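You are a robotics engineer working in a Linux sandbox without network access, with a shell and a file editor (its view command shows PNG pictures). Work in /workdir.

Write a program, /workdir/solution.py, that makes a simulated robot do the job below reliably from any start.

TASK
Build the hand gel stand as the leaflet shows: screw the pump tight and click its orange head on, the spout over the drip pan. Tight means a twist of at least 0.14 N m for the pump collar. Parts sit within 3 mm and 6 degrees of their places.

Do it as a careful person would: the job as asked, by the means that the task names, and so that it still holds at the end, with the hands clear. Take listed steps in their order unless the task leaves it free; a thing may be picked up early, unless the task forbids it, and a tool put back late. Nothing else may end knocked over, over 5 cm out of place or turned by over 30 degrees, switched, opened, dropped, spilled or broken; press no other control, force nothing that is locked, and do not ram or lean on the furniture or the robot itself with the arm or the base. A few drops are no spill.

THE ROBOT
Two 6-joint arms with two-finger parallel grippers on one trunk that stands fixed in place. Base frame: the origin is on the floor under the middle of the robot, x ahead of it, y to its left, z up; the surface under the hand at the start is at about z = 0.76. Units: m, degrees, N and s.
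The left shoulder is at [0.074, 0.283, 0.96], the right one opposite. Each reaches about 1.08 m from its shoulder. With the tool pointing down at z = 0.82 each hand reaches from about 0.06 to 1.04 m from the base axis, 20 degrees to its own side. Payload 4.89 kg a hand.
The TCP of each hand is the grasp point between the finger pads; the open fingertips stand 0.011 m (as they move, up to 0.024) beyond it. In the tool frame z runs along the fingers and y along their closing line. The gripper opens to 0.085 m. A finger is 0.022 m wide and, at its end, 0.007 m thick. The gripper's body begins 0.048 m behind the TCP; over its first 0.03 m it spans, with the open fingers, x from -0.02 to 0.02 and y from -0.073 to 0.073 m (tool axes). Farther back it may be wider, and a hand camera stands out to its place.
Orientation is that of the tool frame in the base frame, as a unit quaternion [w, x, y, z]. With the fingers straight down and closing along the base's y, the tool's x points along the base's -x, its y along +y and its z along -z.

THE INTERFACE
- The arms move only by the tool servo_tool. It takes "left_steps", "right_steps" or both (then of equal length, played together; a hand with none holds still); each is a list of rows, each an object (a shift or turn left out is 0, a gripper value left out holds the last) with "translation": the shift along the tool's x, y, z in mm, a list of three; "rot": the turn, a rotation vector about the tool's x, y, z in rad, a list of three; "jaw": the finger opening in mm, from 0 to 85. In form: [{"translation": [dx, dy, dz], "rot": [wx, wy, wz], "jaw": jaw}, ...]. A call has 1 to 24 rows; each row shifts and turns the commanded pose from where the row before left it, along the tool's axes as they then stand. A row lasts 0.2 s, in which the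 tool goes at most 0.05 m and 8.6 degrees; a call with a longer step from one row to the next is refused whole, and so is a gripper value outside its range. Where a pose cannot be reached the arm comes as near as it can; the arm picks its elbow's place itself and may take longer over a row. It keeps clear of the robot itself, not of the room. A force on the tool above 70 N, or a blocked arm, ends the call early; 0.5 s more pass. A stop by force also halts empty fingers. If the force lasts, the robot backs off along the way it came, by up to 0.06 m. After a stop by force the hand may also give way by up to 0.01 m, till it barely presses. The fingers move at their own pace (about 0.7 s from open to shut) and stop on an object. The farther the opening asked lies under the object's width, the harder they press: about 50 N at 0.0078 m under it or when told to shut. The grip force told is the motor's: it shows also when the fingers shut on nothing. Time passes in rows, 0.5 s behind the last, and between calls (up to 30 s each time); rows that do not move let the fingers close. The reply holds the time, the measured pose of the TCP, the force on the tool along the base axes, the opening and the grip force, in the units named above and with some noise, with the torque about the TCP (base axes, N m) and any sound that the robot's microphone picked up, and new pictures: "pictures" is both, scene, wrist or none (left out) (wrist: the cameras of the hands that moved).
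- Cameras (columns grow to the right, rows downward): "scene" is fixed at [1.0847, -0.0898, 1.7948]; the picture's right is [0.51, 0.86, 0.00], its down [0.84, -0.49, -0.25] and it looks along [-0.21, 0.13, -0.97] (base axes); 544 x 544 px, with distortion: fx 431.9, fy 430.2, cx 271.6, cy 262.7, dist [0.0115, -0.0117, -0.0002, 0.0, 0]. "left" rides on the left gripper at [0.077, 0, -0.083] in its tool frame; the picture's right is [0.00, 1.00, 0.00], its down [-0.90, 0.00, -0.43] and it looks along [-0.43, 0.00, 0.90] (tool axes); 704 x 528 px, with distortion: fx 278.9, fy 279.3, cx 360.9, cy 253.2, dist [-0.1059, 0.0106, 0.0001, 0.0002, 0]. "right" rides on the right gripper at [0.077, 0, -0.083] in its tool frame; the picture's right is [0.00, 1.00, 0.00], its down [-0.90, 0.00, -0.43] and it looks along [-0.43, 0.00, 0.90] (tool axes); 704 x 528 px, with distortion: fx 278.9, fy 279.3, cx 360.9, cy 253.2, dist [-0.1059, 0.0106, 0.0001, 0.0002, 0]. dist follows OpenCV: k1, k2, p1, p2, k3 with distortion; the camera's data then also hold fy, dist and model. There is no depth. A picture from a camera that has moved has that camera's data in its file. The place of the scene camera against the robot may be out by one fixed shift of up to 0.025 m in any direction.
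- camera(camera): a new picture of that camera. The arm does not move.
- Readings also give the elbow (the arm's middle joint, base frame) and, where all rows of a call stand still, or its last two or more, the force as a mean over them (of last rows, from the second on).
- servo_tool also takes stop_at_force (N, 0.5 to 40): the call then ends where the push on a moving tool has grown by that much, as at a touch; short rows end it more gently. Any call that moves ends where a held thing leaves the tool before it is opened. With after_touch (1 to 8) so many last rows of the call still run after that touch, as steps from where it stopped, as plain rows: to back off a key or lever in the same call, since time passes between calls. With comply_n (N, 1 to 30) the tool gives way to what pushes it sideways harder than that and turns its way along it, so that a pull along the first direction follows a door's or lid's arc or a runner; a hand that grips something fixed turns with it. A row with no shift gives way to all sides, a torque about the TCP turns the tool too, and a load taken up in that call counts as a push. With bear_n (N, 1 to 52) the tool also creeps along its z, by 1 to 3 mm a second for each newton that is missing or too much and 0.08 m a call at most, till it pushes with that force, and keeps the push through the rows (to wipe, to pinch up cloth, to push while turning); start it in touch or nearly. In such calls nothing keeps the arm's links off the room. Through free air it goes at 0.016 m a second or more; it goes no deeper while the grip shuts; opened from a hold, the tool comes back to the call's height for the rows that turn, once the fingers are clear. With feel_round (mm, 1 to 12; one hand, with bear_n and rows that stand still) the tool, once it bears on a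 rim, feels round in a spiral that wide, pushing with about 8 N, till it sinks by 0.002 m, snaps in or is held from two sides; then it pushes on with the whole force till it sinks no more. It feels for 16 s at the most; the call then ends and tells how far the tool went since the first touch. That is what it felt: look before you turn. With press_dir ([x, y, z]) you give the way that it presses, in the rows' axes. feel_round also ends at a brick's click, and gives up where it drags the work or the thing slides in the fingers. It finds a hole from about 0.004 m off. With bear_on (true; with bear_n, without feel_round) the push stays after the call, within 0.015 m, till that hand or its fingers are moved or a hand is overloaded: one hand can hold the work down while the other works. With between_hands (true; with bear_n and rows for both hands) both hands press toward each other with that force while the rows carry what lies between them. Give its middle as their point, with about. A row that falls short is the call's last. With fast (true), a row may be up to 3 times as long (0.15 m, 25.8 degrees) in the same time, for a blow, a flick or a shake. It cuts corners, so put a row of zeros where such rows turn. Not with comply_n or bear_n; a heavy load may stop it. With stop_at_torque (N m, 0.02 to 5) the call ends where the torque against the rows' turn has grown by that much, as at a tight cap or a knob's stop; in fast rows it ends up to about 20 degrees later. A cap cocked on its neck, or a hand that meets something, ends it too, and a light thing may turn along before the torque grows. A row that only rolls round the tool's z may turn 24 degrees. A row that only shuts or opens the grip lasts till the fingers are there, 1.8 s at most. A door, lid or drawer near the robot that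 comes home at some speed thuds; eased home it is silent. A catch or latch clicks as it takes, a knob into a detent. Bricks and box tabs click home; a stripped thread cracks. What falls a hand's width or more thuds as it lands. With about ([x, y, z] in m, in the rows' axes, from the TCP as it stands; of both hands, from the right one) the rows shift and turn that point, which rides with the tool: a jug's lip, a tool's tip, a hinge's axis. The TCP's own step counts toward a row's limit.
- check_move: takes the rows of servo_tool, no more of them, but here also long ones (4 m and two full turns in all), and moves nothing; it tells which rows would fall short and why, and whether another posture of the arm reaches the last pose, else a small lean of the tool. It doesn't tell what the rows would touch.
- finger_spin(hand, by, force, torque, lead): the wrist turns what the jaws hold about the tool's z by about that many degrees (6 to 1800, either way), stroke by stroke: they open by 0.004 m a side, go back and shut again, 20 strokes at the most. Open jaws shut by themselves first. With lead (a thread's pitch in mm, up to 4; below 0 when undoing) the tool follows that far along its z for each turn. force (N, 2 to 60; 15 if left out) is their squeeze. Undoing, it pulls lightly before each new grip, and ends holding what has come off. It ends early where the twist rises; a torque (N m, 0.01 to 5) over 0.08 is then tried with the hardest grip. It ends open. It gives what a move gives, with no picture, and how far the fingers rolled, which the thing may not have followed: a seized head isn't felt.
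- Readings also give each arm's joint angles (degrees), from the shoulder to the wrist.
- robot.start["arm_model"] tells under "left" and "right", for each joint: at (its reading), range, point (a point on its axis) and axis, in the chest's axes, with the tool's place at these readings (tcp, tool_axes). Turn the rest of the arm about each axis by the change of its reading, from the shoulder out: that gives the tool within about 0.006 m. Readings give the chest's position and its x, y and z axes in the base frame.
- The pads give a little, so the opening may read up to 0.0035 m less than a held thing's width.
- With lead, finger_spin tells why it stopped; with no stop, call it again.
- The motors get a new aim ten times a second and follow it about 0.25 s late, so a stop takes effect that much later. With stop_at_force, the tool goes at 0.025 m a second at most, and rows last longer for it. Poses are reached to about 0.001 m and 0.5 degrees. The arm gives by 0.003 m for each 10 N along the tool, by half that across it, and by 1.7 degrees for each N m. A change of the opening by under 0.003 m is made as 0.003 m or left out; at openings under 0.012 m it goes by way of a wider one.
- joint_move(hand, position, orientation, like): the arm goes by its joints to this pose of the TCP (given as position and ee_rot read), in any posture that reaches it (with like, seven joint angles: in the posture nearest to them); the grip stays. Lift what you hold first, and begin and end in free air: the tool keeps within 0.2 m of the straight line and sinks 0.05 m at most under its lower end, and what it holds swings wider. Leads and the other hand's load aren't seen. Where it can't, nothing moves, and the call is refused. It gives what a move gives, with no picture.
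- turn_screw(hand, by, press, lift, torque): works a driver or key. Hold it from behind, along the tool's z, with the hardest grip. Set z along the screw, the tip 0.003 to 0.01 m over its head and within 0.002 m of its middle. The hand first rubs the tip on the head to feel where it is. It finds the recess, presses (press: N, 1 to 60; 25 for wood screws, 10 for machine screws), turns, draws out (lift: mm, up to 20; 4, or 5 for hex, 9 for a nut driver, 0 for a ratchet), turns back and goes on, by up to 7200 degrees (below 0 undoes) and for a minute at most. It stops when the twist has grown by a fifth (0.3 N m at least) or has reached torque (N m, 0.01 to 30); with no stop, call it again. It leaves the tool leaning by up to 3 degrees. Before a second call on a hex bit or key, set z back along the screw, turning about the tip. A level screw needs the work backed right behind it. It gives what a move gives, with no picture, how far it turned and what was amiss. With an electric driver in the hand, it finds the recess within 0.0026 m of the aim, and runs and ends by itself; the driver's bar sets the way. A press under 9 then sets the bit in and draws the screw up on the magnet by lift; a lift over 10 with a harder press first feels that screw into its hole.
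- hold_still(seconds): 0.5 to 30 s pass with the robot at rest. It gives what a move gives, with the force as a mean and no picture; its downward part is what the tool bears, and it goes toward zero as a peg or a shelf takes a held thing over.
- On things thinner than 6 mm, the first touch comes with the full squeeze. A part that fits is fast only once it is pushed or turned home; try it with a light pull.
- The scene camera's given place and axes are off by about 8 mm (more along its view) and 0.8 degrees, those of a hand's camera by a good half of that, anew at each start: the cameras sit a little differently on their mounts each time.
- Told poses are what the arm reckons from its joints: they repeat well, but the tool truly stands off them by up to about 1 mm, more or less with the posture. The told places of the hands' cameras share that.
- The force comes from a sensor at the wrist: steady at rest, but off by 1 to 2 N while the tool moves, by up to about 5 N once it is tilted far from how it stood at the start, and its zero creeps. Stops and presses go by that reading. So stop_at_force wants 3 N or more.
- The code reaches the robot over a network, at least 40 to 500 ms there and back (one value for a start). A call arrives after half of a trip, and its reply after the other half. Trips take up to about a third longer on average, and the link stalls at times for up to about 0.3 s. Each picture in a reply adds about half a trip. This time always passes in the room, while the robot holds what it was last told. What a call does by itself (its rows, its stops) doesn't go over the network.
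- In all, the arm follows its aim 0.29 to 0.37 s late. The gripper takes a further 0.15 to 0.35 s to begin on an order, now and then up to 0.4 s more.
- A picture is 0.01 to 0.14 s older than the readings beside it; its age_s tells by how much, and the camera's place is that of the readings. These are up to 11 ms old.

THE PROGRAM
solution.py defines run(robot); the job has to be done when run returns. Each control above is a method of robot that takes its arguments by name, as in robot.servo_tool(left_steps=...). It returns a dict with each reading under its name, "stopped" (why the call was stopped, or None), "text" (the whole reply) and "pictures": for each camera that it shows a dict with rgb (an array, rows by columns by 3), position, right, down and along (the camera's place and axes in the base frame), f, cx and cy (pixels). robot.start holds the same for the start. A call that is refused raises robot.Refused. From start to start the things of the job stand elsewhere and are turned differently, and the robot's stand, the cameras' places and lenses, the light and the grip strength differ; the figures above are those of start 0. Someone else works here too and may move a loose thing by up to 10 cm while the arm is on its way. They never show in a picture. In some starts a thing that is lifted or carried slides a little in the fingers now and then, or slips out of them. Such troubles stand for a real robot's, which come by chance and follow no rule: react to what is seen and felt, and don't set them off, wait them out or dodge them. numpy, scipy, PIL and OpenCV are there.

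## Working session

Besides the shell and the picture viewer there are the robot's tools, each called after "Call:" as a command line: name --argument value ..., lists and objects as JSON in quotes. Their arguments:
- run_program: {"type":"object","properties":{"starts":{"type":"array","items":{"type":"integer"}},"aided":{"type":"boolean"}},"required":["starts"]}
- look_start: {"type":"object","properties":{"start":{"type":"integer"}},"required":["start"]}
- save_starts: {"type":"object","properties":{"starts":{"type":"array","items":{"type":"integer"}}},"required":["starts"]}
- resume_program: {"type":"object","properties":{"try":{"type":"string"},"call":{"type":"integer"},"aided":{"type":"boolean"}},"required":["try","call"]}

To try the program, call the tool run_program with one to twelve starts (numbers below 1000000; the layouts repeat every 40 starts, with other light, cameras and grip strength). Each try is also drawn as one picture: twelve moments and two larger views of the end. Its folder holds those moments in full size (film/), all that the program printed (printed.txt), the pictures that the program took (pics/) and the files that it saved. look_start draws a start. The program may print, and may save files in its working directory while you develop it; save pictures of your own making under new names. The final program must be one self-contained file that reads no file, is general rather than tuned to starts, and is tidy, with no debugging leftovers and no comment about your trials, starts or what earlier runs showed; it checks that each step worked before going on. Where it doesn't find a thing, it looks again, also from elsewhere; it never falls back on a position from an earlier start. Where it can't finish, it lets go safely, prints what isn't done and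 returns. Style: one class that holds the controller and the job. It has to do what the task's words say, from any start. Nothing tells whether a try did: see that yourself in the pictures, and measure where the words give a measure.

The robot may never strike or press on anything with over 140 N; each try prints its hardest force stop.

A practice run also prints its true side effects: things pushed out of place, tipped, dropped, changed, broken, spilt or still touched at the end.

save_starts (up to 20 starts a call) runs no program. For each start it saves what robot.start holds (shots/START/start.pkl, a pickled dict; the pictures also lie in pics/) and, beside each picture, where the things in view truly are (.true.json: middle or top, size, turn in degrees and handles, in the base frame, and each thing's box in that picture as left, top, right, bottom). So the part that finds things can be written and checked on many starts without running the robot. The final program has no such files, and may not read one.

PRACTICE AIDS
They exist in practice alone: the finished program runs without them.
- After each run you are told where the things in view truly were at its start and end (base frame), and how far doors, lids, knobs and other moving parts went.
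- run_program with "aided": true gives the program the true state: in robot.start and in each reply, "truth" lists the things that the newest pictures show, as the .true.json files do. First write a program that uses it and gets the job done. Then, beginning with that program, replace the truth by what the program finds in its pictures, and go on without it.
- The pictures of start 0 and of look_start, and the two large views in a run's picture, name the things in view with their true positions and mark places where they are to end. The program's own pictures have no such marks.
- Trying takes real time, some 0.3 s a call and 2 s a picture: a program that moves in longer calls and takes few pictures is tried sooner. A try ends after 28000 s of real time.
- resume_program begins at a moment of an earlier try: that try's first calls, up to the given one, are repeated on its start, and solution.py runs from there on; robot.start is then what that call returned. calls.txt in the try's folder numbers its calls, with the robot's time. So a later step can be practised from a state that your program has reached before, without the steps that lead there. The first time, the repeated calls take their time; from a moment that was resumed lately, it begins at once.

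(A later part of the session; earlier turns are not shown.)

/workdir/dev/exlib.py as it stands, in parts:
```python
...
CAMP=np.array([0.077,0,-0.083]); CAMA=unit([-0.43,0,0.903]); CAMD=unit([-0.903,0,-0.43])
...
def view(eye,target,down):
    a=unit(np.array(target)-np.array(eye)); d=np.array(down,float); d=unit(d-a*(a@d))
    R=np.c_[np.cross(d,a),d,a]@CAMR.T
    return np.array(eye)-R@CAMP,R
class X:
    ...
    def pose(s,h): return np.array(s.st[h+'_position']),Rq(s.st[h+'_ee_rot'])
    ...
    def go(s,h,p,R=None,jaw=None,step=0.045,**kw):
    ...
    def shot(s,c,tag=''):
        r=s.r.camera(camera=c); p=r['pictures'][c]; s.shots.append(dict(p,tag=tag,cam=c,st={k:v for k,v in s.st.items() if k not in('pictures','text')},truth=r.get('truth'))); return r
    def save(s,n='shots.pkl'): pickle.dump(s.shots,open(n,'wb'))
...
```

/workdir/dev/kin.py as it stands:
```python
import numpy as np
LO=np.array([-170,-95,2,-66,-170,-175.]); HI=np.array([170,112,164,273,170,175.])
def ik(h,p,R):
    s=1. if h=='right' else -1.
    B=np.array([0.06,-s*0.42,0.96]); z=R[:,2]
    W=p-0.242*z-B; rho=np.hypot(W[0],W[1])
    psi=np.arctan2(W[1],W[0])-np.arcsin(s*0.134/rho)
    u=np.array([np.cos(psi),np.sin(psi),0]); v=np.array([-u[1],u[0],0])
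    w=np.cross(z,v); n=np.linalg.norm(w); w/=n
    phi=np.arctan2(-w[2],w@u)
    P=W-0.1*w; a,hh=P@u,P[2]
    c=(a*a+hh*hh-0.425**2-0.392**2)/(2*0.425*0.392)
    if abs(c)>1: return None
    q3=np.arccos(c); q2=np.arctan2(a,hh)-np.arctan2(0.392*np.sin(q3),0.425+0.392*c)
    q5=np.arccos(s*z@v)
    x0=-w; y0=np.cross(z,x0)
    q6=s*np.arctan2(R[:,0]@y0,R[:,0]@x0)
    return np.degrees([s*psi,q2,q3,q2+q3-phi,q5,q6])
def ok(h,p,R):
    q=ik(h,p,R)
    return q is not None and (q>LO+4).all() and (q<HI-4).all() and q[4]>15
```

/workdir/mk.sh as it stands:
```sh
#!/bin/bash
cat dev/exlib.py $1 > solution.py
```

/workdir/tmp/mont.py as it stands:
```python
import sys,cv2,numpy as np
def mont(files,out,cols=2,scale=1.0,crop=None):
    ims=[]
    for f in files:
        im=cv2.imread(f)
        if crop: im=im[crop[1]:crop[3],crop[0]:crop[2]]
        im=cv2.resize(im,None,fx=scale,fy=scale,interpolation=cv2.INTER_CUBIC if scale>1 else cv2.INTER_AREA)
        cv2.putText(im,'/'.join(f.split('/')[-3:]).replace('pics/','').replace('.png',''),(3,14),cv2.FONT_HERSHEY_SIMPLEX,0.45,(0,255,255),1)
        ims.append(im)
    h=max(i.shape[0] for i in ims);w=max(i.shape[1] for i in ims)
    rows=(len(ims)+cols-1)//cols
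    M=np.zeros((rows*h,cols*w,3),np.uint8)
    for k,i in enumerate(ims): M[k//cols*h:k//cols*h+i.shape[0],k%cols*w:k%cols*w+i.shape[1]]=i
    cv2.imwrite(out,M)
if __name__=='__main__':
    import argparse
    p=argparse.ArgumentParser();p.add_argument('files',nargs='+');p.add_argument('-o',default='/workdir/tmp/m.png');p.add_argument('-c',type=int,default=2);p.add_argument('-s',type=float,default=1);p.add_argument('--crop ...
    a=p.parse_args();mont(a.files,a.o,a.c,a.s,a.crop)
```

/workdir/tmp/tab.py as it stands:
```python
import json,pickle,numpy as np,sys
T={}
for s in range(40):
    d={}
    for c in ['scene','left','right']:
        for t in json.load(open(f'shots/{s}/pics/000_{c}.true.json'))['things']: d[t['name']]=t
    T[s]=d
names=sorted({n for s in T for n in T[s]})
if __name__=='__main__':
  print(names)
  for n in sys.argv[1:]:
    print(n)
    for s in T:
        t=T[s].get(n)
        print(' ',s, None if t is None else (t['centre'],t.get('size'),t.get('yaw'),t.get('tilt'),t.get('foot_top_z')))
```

View /workdir/tmp/leaf.png

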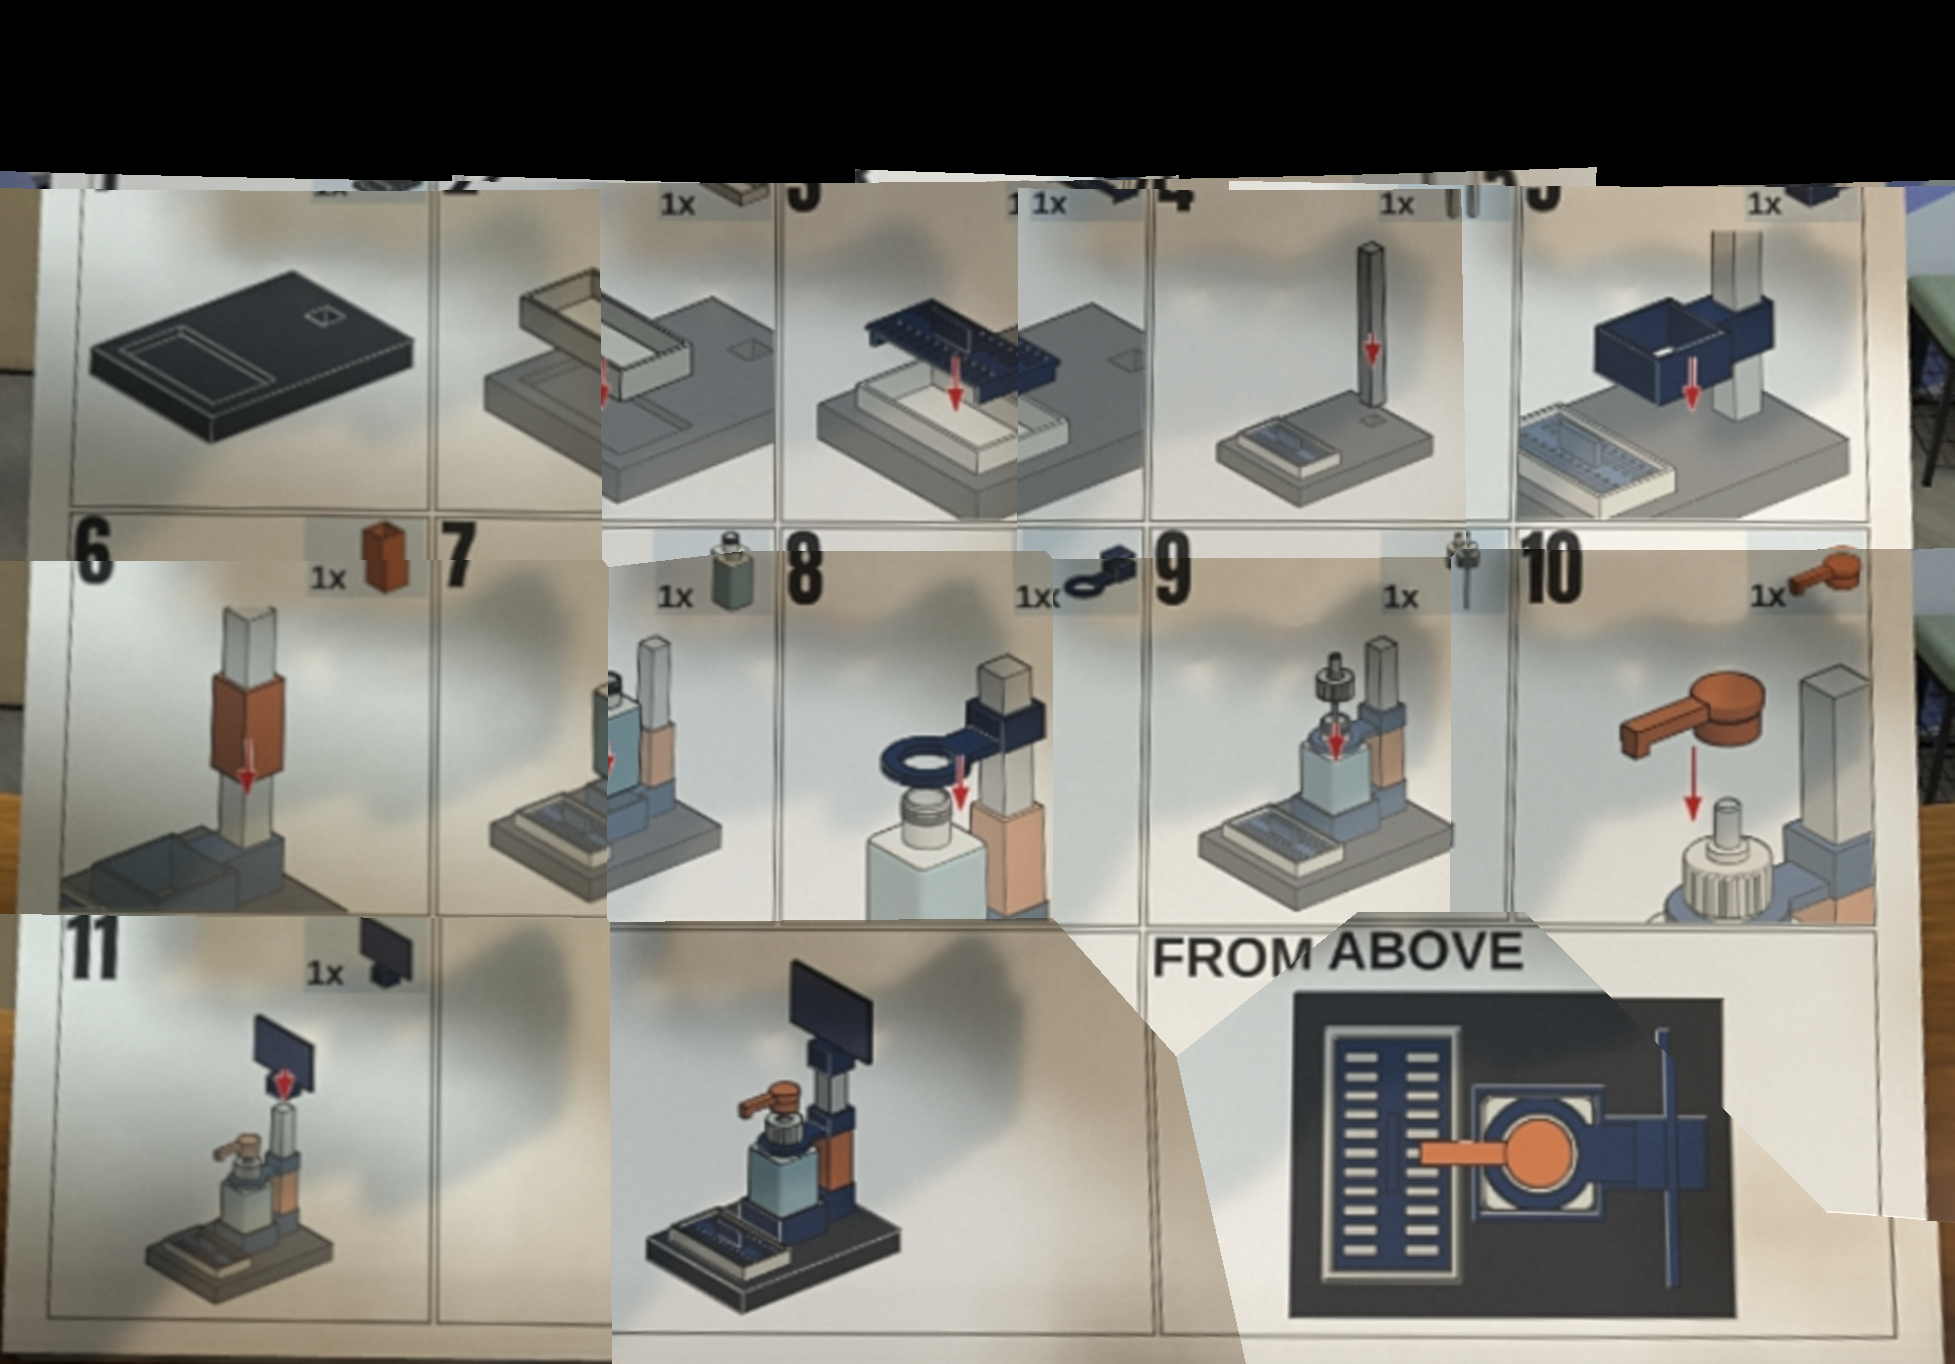

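```bash
cd /workdir
cat > dev/col.py <<'E'
import numpy as np
from kin import ik,ok
def T_(R,p):
    T=np.eye(4);T[:3,:3]=R;T[:3,3]=p;return T
def box(x0,x1,y0,y1,z0,z1): return (np.array([x0+x1,y0+y1,z0+z1])/2000,np.eye(3),np.abs([x1-x0,y1-y0,z1-z0])/2000)
HAND=[box(-11,11,42,55,-14,12),box(-11,11,-55,-42,-14,12),box(-20,20,-73,73,-80,-14),box(-40,40,-45,45,-290,-78),box(40,100,-22,22,-120,-70)]
def seg(a,b,r):
    z=(b-a);L=np.linalg.norm(z);z=z/L;x=np.cross(z,[0.01,0.02,1]);x/=np.linalg.norm(x)
    return ((a+b)/2,np.c_[x,np.cross(z,x),z],np.array([r,r,L/2+r]))
def body(h,p,R):
    B=[(p+R@c,R@r,e) for c,r,e in HAND]
    s=1. if h=='right' else -1.
    q=np.radians(ik(h,p,R)); psi=s*q[0]; u=np.array([np.cos(psi),np.sin(psi),0]); v=np.array([-u[1],u[0],0]); z=np.array([0,0,1.])
    S=np.array([0.06,-s*.42,.96]); E=S+.425*(u*np.sin(q[1])+z*np.cos(q[1])); F=E+.392*(u*np.sin(q[1]+q[2])+z*np.cos(q[1]+q[2]))
    P=F+s*.134*v; W=p-.242*R[:,2]
    return B+[seg(E,F,.048),seg(F,P,.045),seg(P,W,.045),seg(S+s*.138*v,E+s*.138*v,.06)]
def gap(A,B):
    ca,Ra,ea=[np.array(k) for k in zip(*A)]; cb,Rb,eb=[np.array(k) for k in zip(*B)]
    a=np.broadcast_to(Ra.transpose(0,2,1)[:,None],(len(A),len(B),3,3)); b=np.broadcast_to(Rb.transpose(0,2,1)[None],a.shape)
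    c=np.cross(a[:,:,:,None],b[:,:,None]).reshape(len(A),len(B),9,3); c=c/np.maximum(np.linalg.norm(c,axis=-1,keepdims=True),1e-6)
    ax=np.concatenate([a,b,c],2)
    d=abs(np.einsum('abkj,abj->abk',ax,ca[:,None]-cb[None]))-np.einsum('abki,ai->abk',abs(np.einsum('abkj,abij->abki',ax,a)),ea)-np.einsum('abki,bi->abk',abs(np.einsum('abkj,abij->abki',ax,b)),eb)
    return d.max(2).min()
def Rz(d):
    a=np.radians(d);return np.array([[np.cos(a),-np.sin(a),0],[np.sin(a),np.cos(a),0],[0,0,1]])
def world(things):
    W=[box(0,1400,-1000,1000,700,771)]
    D={t['name']:t for t in things}
    for t in things:
        if 'size' not in t or 'board' in t['name']: continue
        c=np.array(t['centre']); z0,z1=t['foot_top_z']; c[2]=(z0+z1)/2; e=np.array(t['size'])/2
        if t['tilt']>30 and t['tilt']<150: e[:2]=e.max()
        e[2]=(z1-z0)/2; W.append((c,Rz(t['yaw']),e))
    p=D['square post']; R=Rz(p['yaw']); c=np.array(p['centre']); c[2]=0.8
    W+= [(c+R@[0.3,0,0],R,np.array([.02,.02,.06])),(c+R@[-0.5,-.1,0],R,np.array([.22,.3,.12]))]
    if 'gel stand leaflet' not in D: W.append((c+R@[0.2,.24,0.09],R,np.array([.35,.12,.14])))
    return W
E
cat > dev/e3.py <<'E'
from col import *
DOWN=np.diag([-1,1,-1.])
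def pathok(h,a,b,W,m=0.012):
    w=Ro.from_matrix(a[1].T@b[1]).as_rotvec(); n=int(max(np.linalg.norm(b[0]-a[0])/0.03,np.linalg.norm(w)/0.15))+1; q0=ik(h,*a)
    for i in range(1,n+1):
        p=a[0]+(b[0]-a[0])*i/n; R=a[1]@Ro.from_rotvec(w*i/n).as_matrix()
        if not ok(h,p,R) or gap(body(h,p,R),W)<m: return False
        q=ik(h,p,R)
        if q0 is not None and abs(q-q0).max()>60: return False
        q0=q
    return True
def travel(x,h,b,W):
    a=x.pose(h); s=1 if h=='left' else -1
    up=lambda q,z:(np.r_[q[0][:2],max(z,q[0][2])],q[1])
    for way in [[]]+[[up(a,z),up(b,z)] for z in (0.95,1.0,1.08)]+[[up(a,z),(np.array([0.68,s*0.2,1.1]),DOWN),up(b,z)] for z in (0.95,1.0,1.08)]:
        P=[a]+way+[b]
        if all(pathok(h,u,v,W) for u,v in zip(P,P[1:])):
            rows=[]; keep=x.st
            for u,v in zip(P,P[1:]):
                x.pose=lambda h,u=u:u
                rows+=x.rows(h,*v); del x.pose
            rows+=[{}]*3
            for i in range(0,len(rows),24): x.st=x.r.servo_tool(**{h+'_steps':rows[i:i+24]})
            return True
    return False
PARTS=['gel stand foot','drip pan','drip grid','square post','bottle cradle','spacer sleeve','empty refill bottle','neck ring','pump collar','pump head','hand gel sign']
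def park(x,h):
    s=1 if h=='left' else -1
    p,R=x.pose(h); x.st=x.r.servo_tool(**{h+'_steps':x.rows(h,np.r_[p[0]-0.02,p[1],1.13],R)[:24]})
    x.go(h,(0.45,s*0.6,1.15),DOWN)
def run(robot):
    x=X(robot); things=robot.start['truth']; D={t['name']:t for t in things}; W=world(things)
    park(x,'left'); park(x,'right')
    for h in ['left','right']:
        mine=[n for n in PARTS if (D[n]['centre'][1]>0)==(h=='left') or 'foot' in n]
        for n in mine:
            t=D[n]; c=np.array(t['centre'])
            views=[(az,el) for az,el in [(0,8),(25,45),(115,45),(205,45),(295,45),(0,70),(90,70),(180,70),(270,70)]]
            if 'foot' in n: views=[(0,5),(90,5),(180,25),(270,25),(0,35),(90,35)]
            for az,el in views:
                a=np.radians(az+t['yaw']); e=np.radians(el); dirn=np.array([np.cos(a)*np.sin(e),np.sin(a)*np.sin(e),np.cos(e)])
                done=False
                for d in np.array([0.13,0.15,0.18,0.22])+(0.06 if 'foot' in n or 'post' in n else 0):
                    for roll in (0,90,-90,180):
                        eye=c+dirn*d
                        p,R=view(eye,c,Rz(roll)@[-np.cos(a),-np.sin(a),0] if roll else -np.array([np.cos(a),np.sin(a),0]))
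                        Rc=Ro.from_rotvec(R[:,1]*np.radians(-12)).as_matrix()
                        R2=Rc@R
                        if (R2.T@(c-eye))@CAMD>0: R2=Rc.T@R
                        R=R2; p=eye-R@CAMP
                        if ok(h,p,R) and gap(body(h,p,R),W)>0.013 and travel(x,h,(p,R),W): done=True;break
                    if done: break
                if done: x.shot(h,n); x.shots[-1].update(az=az,el=el,d=d)
        travel(x,h,(np.array([0.68,0.2 if h=='left' else -0.2,1.1]),DOWN),W); park(x,h)
    print(len(x.shots))
    x.save()
E
./mk.sh dev/e3.py
```

```text
(no output)
```

Call:
run_program --starts '[16,7]' --aided true

```text
start 16: the program ran to its end; ended at 372 s after 163 calls; force stops 0; side effects: none; picture: runs/006_start16/film.png
truly, at the start (base frame, m): drip pan middle [0.563, 0.221, 0.781], turned -76.0 degrees; drip grid middle [0.774, 0.229, 0.785], turned -19.0 degrees; square post middle [0.805, 0.13, 0.866], turned -90.0 degrees; bottle cradle middle [0.674, 0.129, 0.786], turned 108.0 degrees; spacer sleeve middle [0.795, 0.337, 0.788], turned 3.0 degrees; empty refill bottle middle [0.714, -0.152, 0.826], turned 134.0 degrees; neck ring middle [0.597, -0.284, 0.781], turned 145.0 degrees; hand gel sign middle [0.844, -0.285, 0.816], turned 18.0 degrees; pump collar middle [0.889, -0.133, 0.777], turned -96.0 degrees; pump head middle [0.507, -0.171, 0.769], turned -83.0 degrees; wet wipe pack middle [0.602, 0.509, 0.836], turned -7.0 degrees; gel stand foot middle [0.693, -0.02, 0.783], turned -90.0 degrees; green parts board middle [0.71, -0.02, 0.808], turned -90.0 degrees; wet wipe pack middle [0.708, 0.462, 0.785], turned -4.0 degrees; wet wipe pack middle [0.692, 0.565, 0.876], turned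 -87.0 degrees; wet wipe pack middle [0.434, 0.488, 0.785], turned -40.0 degrees
truly, at the end (base frame, m): drip pan middle [0.563, 0.221, 0.781], turned -76.0 degrees; drip grid middle [0.774, 0.229, 0.785], turned -19.0 degrees; square post middle [0.805, 0.13, 0.866], turned -90.0 degrees; bottle cradle middle [0.674, 0.129, 0.786], turned 108.0 degrees; spacer sleeve middle [0.795, 0.337, 0.788], turned 3.0 degrees; empty refill bottle middle [0.714, -0.152, 0.826], turned 134.0 degrees; neck ring middle [0.597, -0.284, 0.781], turned 145.0 degrees; hand gel sign middle [0.844, -0.285, 0.816], turned 18.0 degrees; pump collar middle [0.889, -0.133, 0.777], turned -96.0 degrees; pump head middle [0.507, -0.171, 0.769], turned -83.0 degrees; travel wipe sachet middle [0.453, 0.538, 0.815], turned -78.0 degrees; wet wipe pack middle [0.597, 0.648, 0.834], turned -165.0 degrees; wet wipe pack middle [0.602, 0.509, 0.836], turned -7.0 degrees; wet wipe pack middle [0.692, 0.565, 0.876], turned -87.0 degrees; wet wipe pack middle [0.514, 0.559, 0.785], turned -37.0 degrees; wet wipe pack middle [0.434, 0.488, 0.785], turned -40.0 degrees
truly, parts that move: kitchen scale tare button slides from 0 (shut) to 2 (open) mm: -0 at the start, -0 to -0 on the way, -0 at the end
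go left [0.45 0.6  1.15] err [-0.8  0.   1.2] 0.32 None [-43.2, -11.4, 0.0, 99.0, 87.5, 89.7, -43.2] t 3.4
go right [ 0.45 -0.6   1.15] err [-1.1 -0.2  0.6] 0.26 None [-43.2, -11.5, 0.0, 99.1, 87.6, 89.8, -43.2] t 7.2
go left [0.45 0.6  1.15] err [-0.3 -0.4  2.1] 0.26 None [-43.1, -11.5, 0.0, 98.9, 87.5, 89.8, -43.1] t 194.6
go right [ 0.45 -0.6   1.15] err [ 1.1 -1.5 -1.2] 0.11 None [-43.0, -11.2, 0.0, 99.1, 88.0, 90.0, -42.8] t 372.2
68

start 7: the program ran to its end; ended at 397 s after 173 calls; force stops 0; side effects: none; picture: runs/006_start7/film.png
truly, at the start (base frame, m): drip pan middle [0.564, 0.268, 0.776], turned 106.0 degrees; drip grid middle [0.85, 0.375, 0.78], turned 92.0 degrees; square post middle [0.855, 0.18, 0.866], turned -90.0 degrees; bottle cradle middle [0.558, 0.058, 0.775], turned 162.0 degrees; spacer sleeve middle [0.778, 0.237, 0.799], turned -71.0 degrees; empty refill bottle middle [0.76, -0.144, 0.826], turned -11.0 degrees; neck ring middle [0.667, -0.235, 0.781], turned 139.0 degrees; hand gel sign middle [0.885, -0.229, 0.816], turned -13.0 degrees; pump collar middle [0.787, 0.166, 0.788], turned -134.0 degrees; pump head middle [0.617, -0.128, 0.78], turned 160.0 degrees; wet wipe pack middle [0.484, 0.538, 0.785], turned -40.0 degrees; wet wipe pack middle [0.652, 0.559, 0.836], turned -7.0 degrees; travel wipe sachet middle [0.503, 0.588, 0.815], turned -78.0 degrees; wet wipe pack middle [0.564, 0.609, 0.785], turned -37.0 degrees; gel stand foot middle [0.743, 0.03, 0.783], turned -90.0 degrees; wet wipe pack middle [0.758, 0.512, 0.785], turned -4.0 degrees
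truly, at the end (base frame, m): drip pan middle [0.564, 0.268, 0.776], turned 106.0 degrees; drip grid middle [0.85, 0.375, 0.78], turned 92.0 degrees; square post middle [0.855, 0.18, 0.866], turned -90.0 degrees; bottle cradle middle [0.558, 0.058, 0.775], turned 162.0 degrees; spacer sleeve middle [0.778, 0.237, 0.799], turned -71.0 degrees; empty refill bottle middle [0.76, -0.144, 0.826], turned -11.0 degrees; neck ring middle [0.667, -0.235, 0.781], turned 139.0 degrees; hand gel sign middle [0.885, -0.229, 0.816], turned -13.0 degrees; pump collar middle [0.787, 0.166, 0.788], turned -134.0 degrees; pump head middle [0.617, -0.128, 0.78], turned 160.0 degrees; travel wipe sachet middle [0.503, 0.588, 0.815], turned -78.0 degrees; wet wipe pack middle [0.484, 0.538, 0.785], turned -40.0 degrees; wet wipe pack middle [0.652, 0.559, 0.836], turned -7.0 degrees; wet wipe pack middle [0.564, 0.609, 0.785], turned -37.0 degrees; wet wipe pack middle [0.647, 0.698, 0.834], turned -165.0 degrees; wet wipe pack middle [0.742, 0.615, 0.876], turned -87.0 degrees
truly, parts that move: kitchen scale tare button slides from 0 (shut) to 2 (open) mm: -0 at the start, -0 to -0 on the way, -0 at the end
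go left [0.45 0.6  1.15] err [-0.7  0.3  0.4] 0.26 None [-43.2, -11.4, 0.0, 99.1, 87.6, 89.8, -43.2] t 3.9
go right [ 0.45 -0.6   1.15] err [0.3 0.6 0. ] 0.26 None [-43.0, -11.3, 0.0, 99.1, 87.7, 89.8, -43.0] t 7.7
go left [0.45 0.6  1.15] err [0.3 0.3 0.6] 0.26 None [-43.1, -11.3, 0.0, 98.9, 87.5, 89.8, -43.0] t 226.9
go right [ 0.45 -0.6   1.15] err [-1.   1.5  0.1] 0.26 None [-42.9, -11.6, 0.0, 99.3, 87.7, 89.9, -42.7] t 396.8
72
```

```bash
cd /workdir; cat > tmp/crops.py <<'E'
import pickle,numpy as np,cv2,sys,json
sys.path.insert(0,'tmp'); from tab import T
def proj(p,P):
    Q=(P-p['position'])@np.c_[p['right'],p['down'],p['along']]
    x,y=Q[...,0]/Q[...,2],Q[...,1]/Q[...,2]; r2=x*x+y*y; k=1+p['dist'][0]*r2+p['dist'][1]*r2*r2
    return np.stack([p['f']*x*k+p['cx'],p['fy']*y*k+p['cy']],-1)
ims=[]
for run in sys.argv[1].split(','):
  s=int(run.split('start')[1]); S=pickle.load(open(f'runs/{run}/shots.pkl','rb'))
  for n in sys.argv[2:]:
    for i,p in enumerate(S):
        if n in p['tag']:
            t=T[s][p['tag']]; c=np.array(t['centre']); u=proj(p,c); r=int(279*np.linalg.norm(t['size'])*0.58/np.linalg.norm(c-p['position']))
            im=cv2.getRectSubPix(p['rgb'],(2*r,2*r),tuple(map(float,u)))[::-1,::-1,::-1]
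            im=cv2.resize(im,(380,380),interpolation=cv2.INTER_CUBIC); im=(255*(im/255.)**0.7).astype('u1'); cv2.putText(im,f"{s}:{i} az{p['az']} el{p['el']}",(3,14),0,0.5,(0,255,255),1); ims.append(im)
while len(ims)%5: ims.append(ims[0]*0)
cv2.imwrite('tmp/m.png',np.vstack([np.hstack(ims[i:i+5]) for i in range(0,len(ims),5)]))
E
python3 tmp/crops.py 006_start16 cradle grid ring
```

```text
(no output)
```

View /workdir/tmp/m.png

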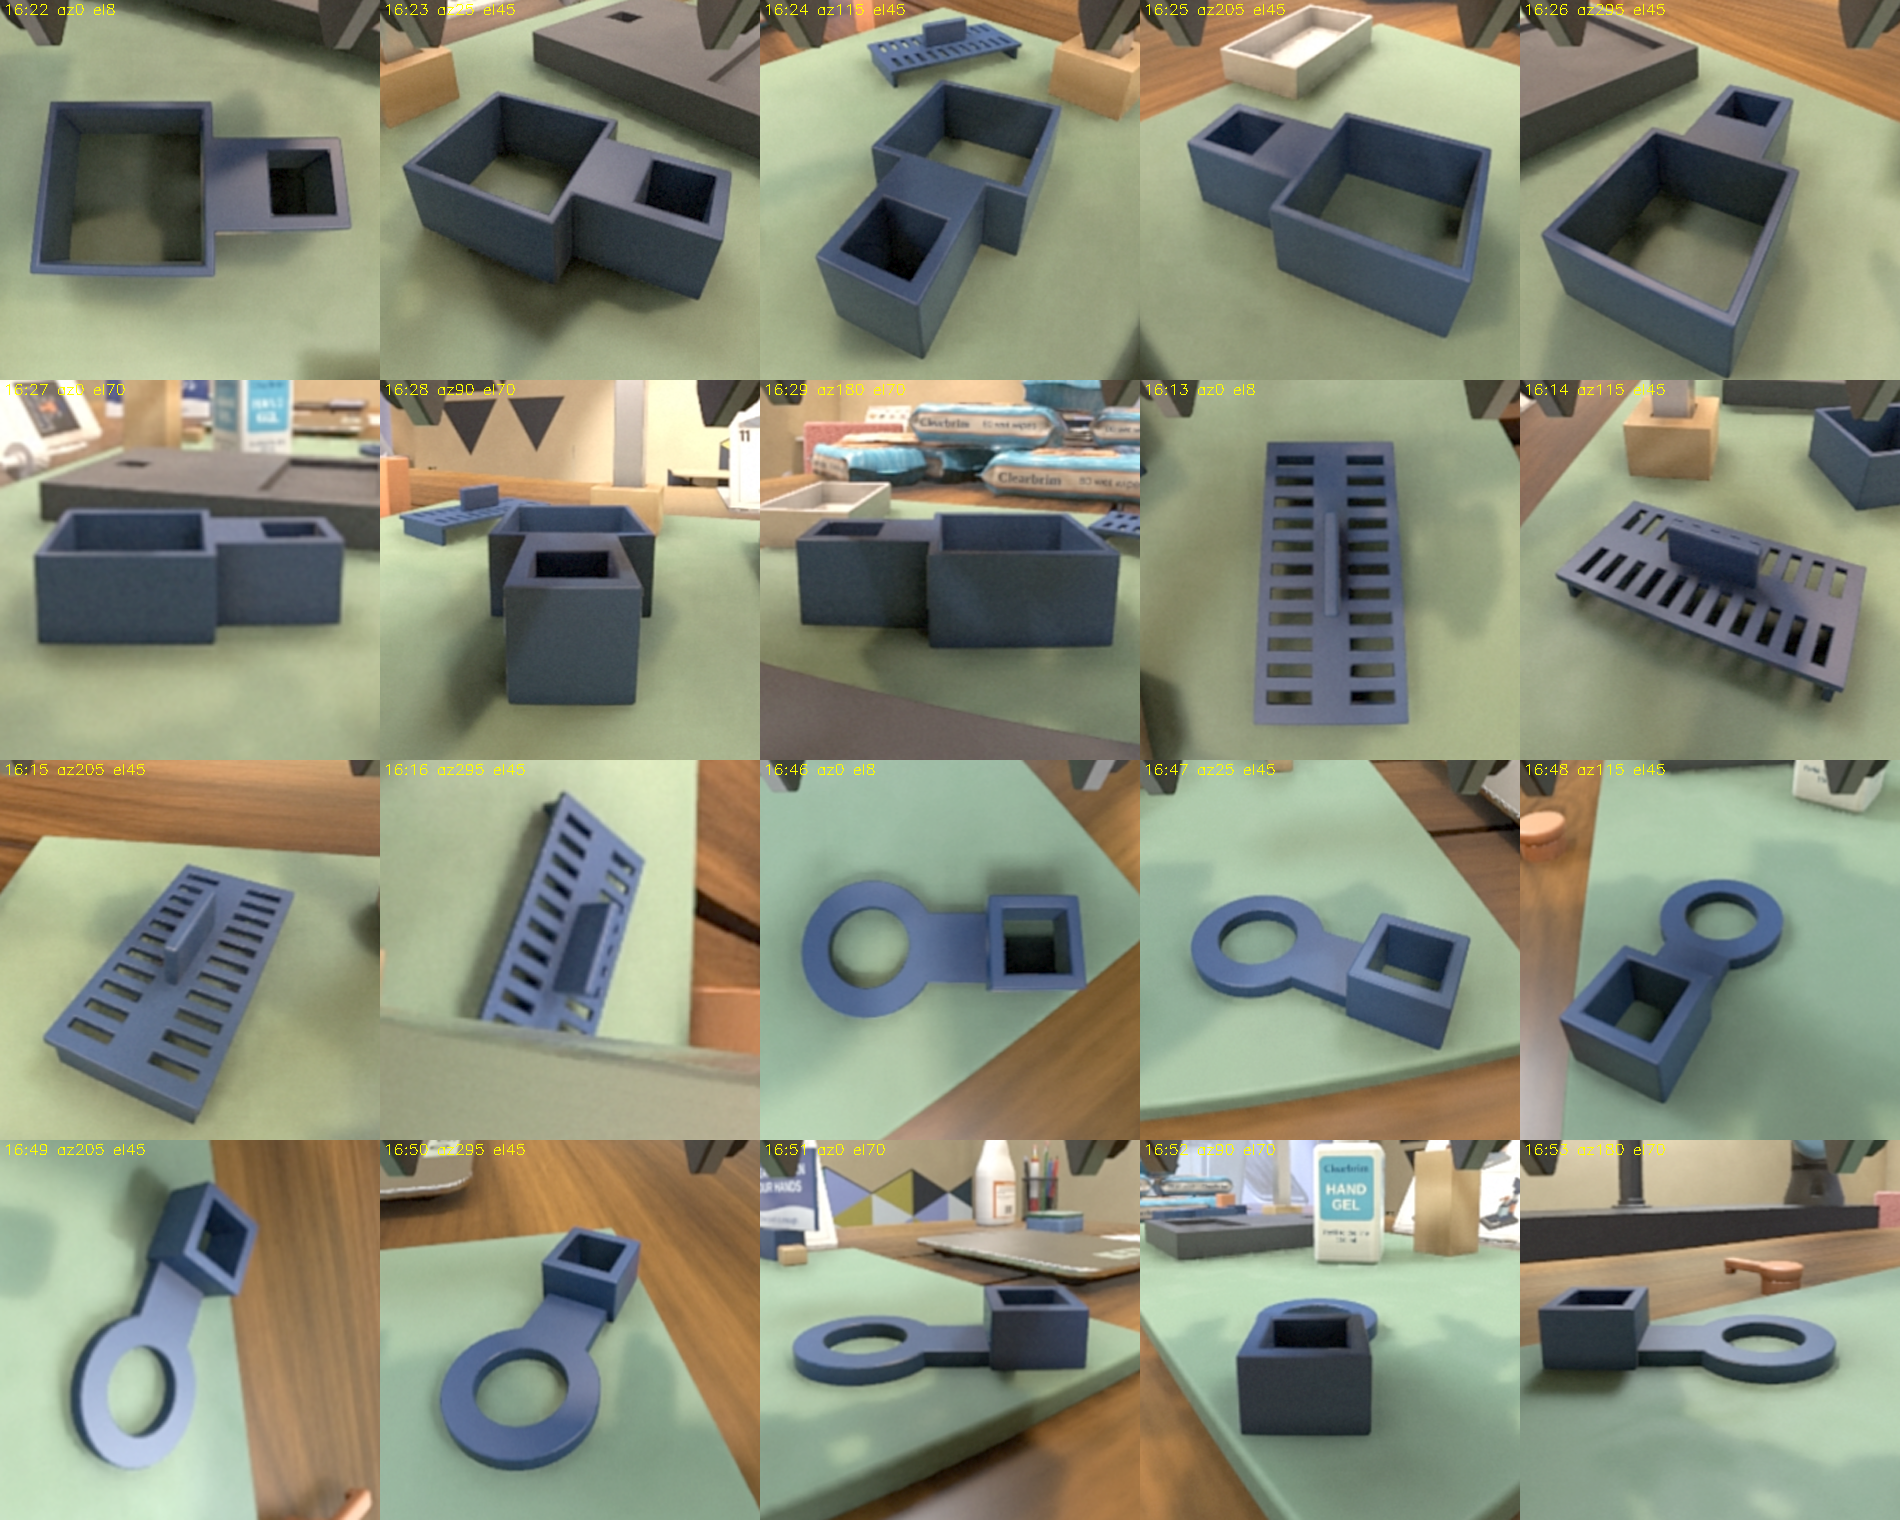

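```bash
cd /workdir; python3 tmp/crops.py 006_start16 bottle\ r collar head sign refill
```

```text
(no output)
```

View /workdir/tmp/m.png

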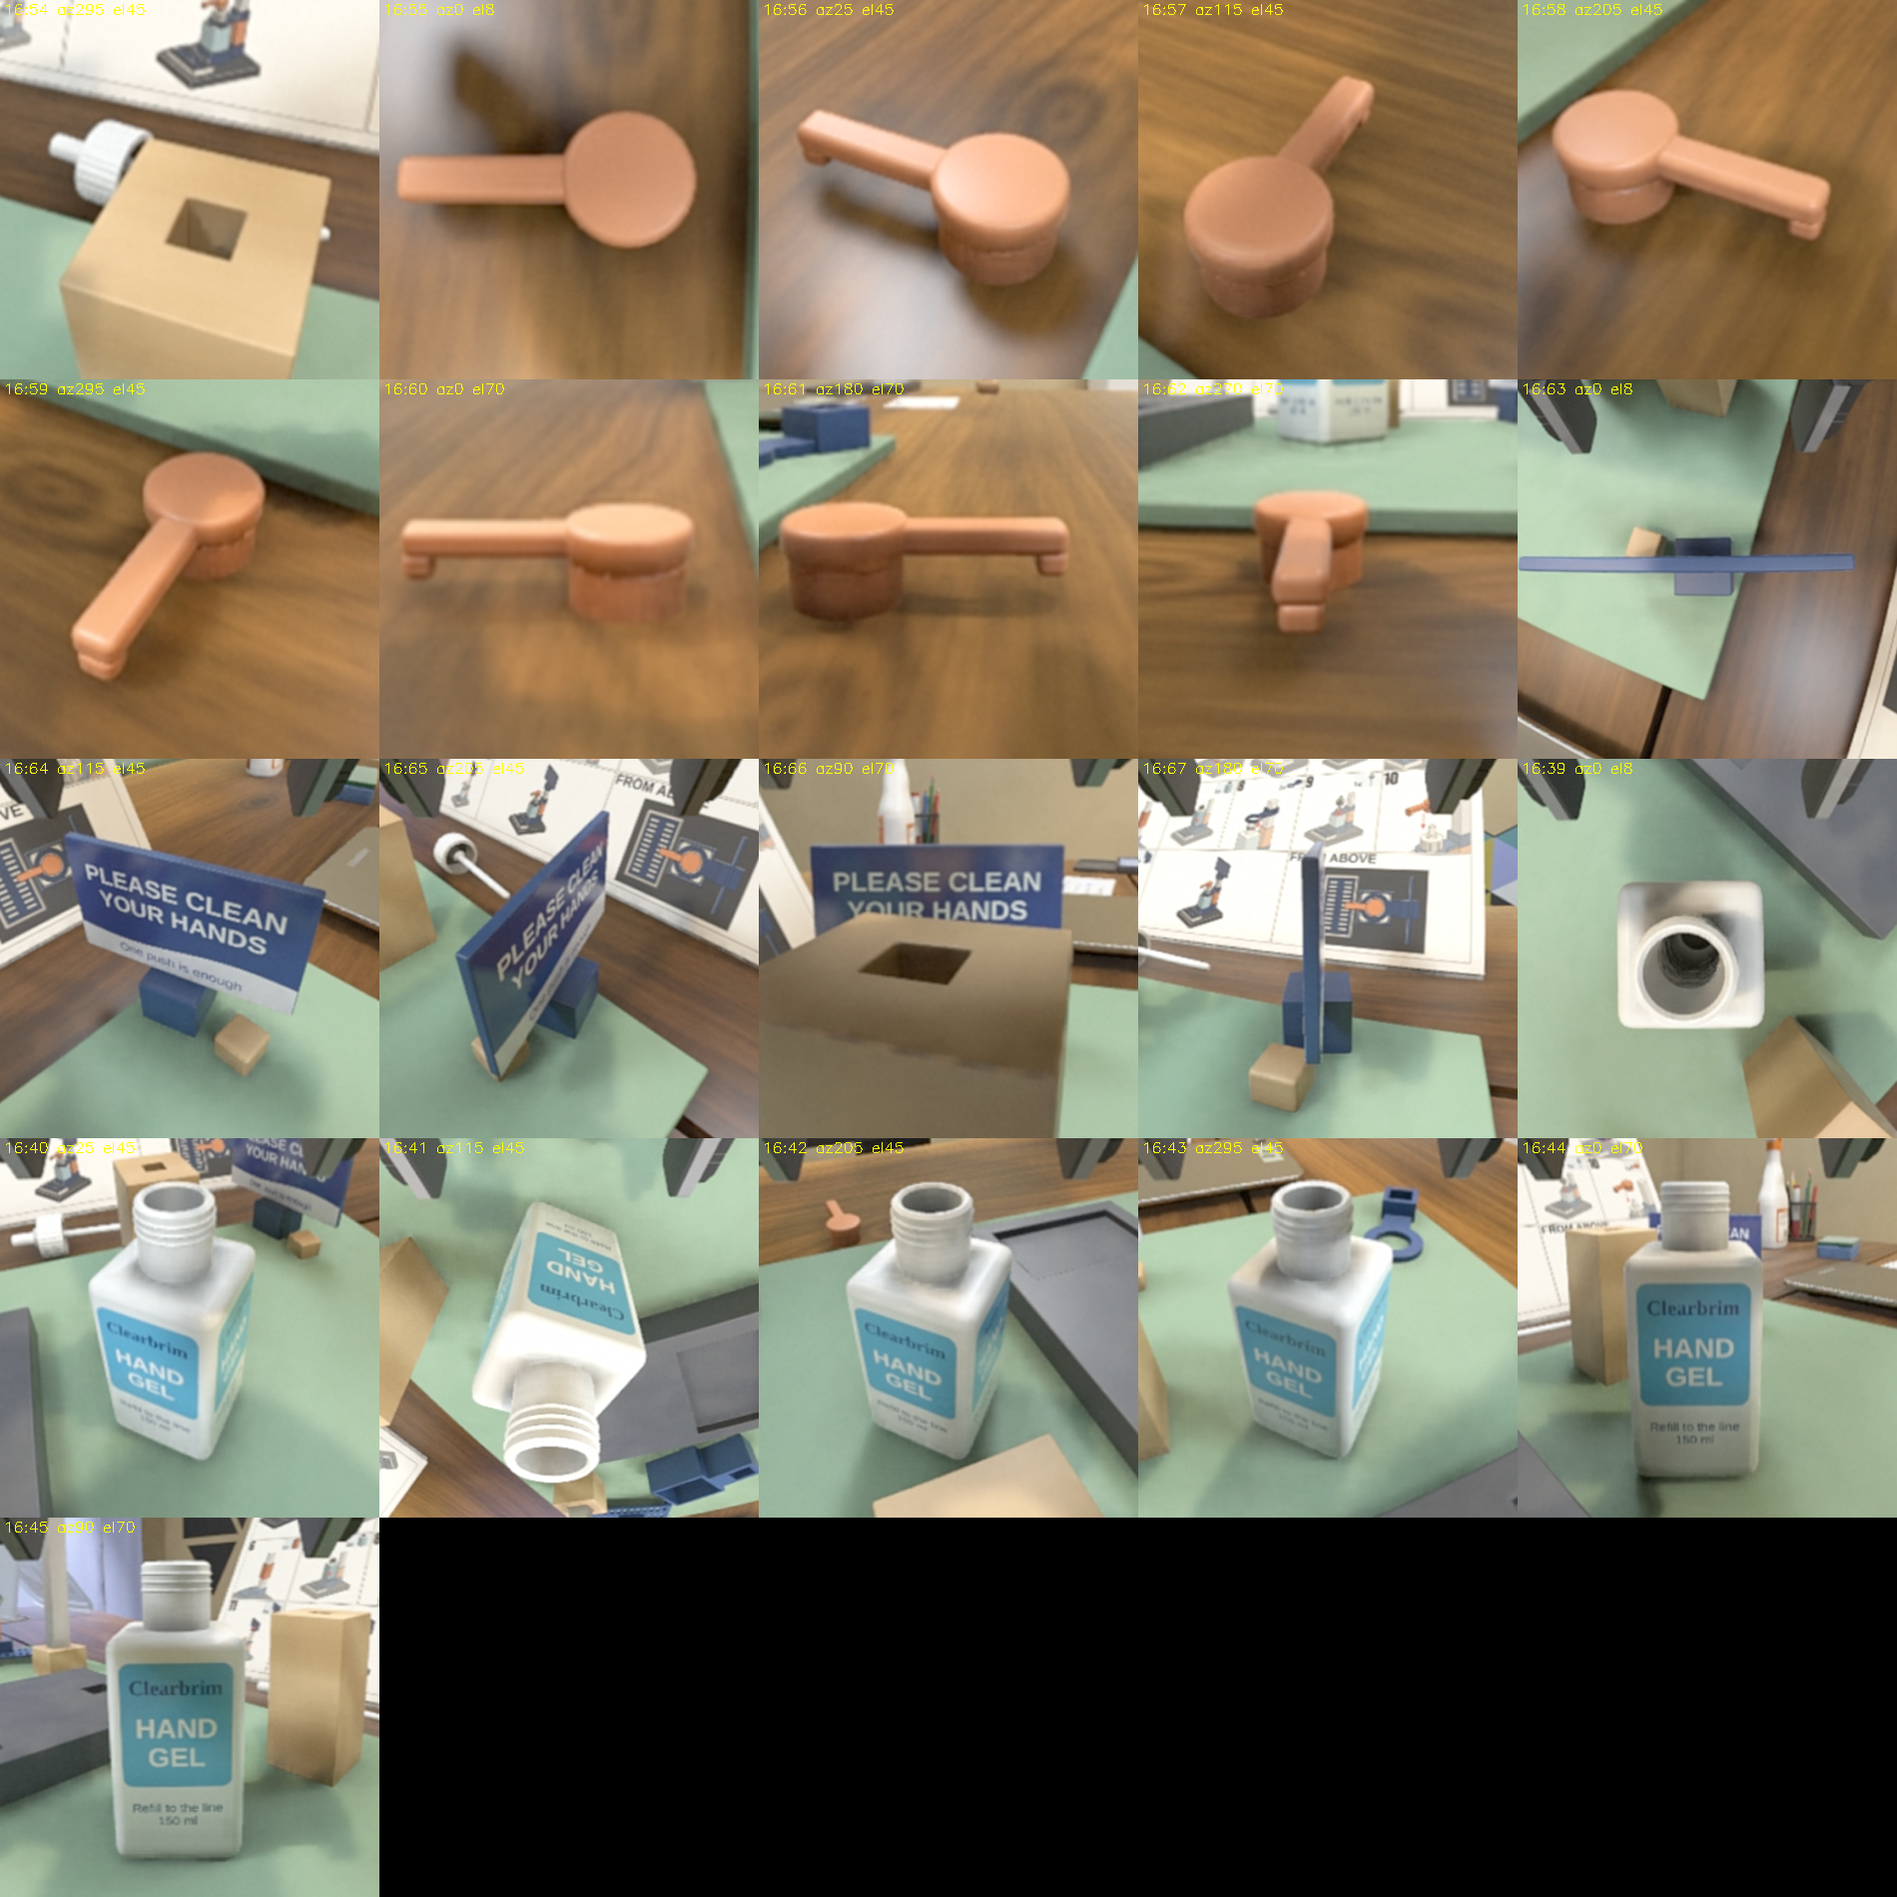

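```bash
cd /workdir; python3 tmp/crops.py 006_start7 collar pan sleeve post; cp tmp/m.png tmp/m1.png; python3 - <<'E'
import pickle,cv2,numpy as np
S=pickle.load(open('/workdir/runs/006_start7/shots.pkl','rb'))
ims=[p['rgb'][...,::-1] for p in S if 'foot' in p['tag']]
print(len(ims))
cv2.imwrite('/workdir/tmp/m2.png',np.vstack([np.hstack(ims[0:2]),np.hstack(ims[2:4])]))
E
```

```text
11
```

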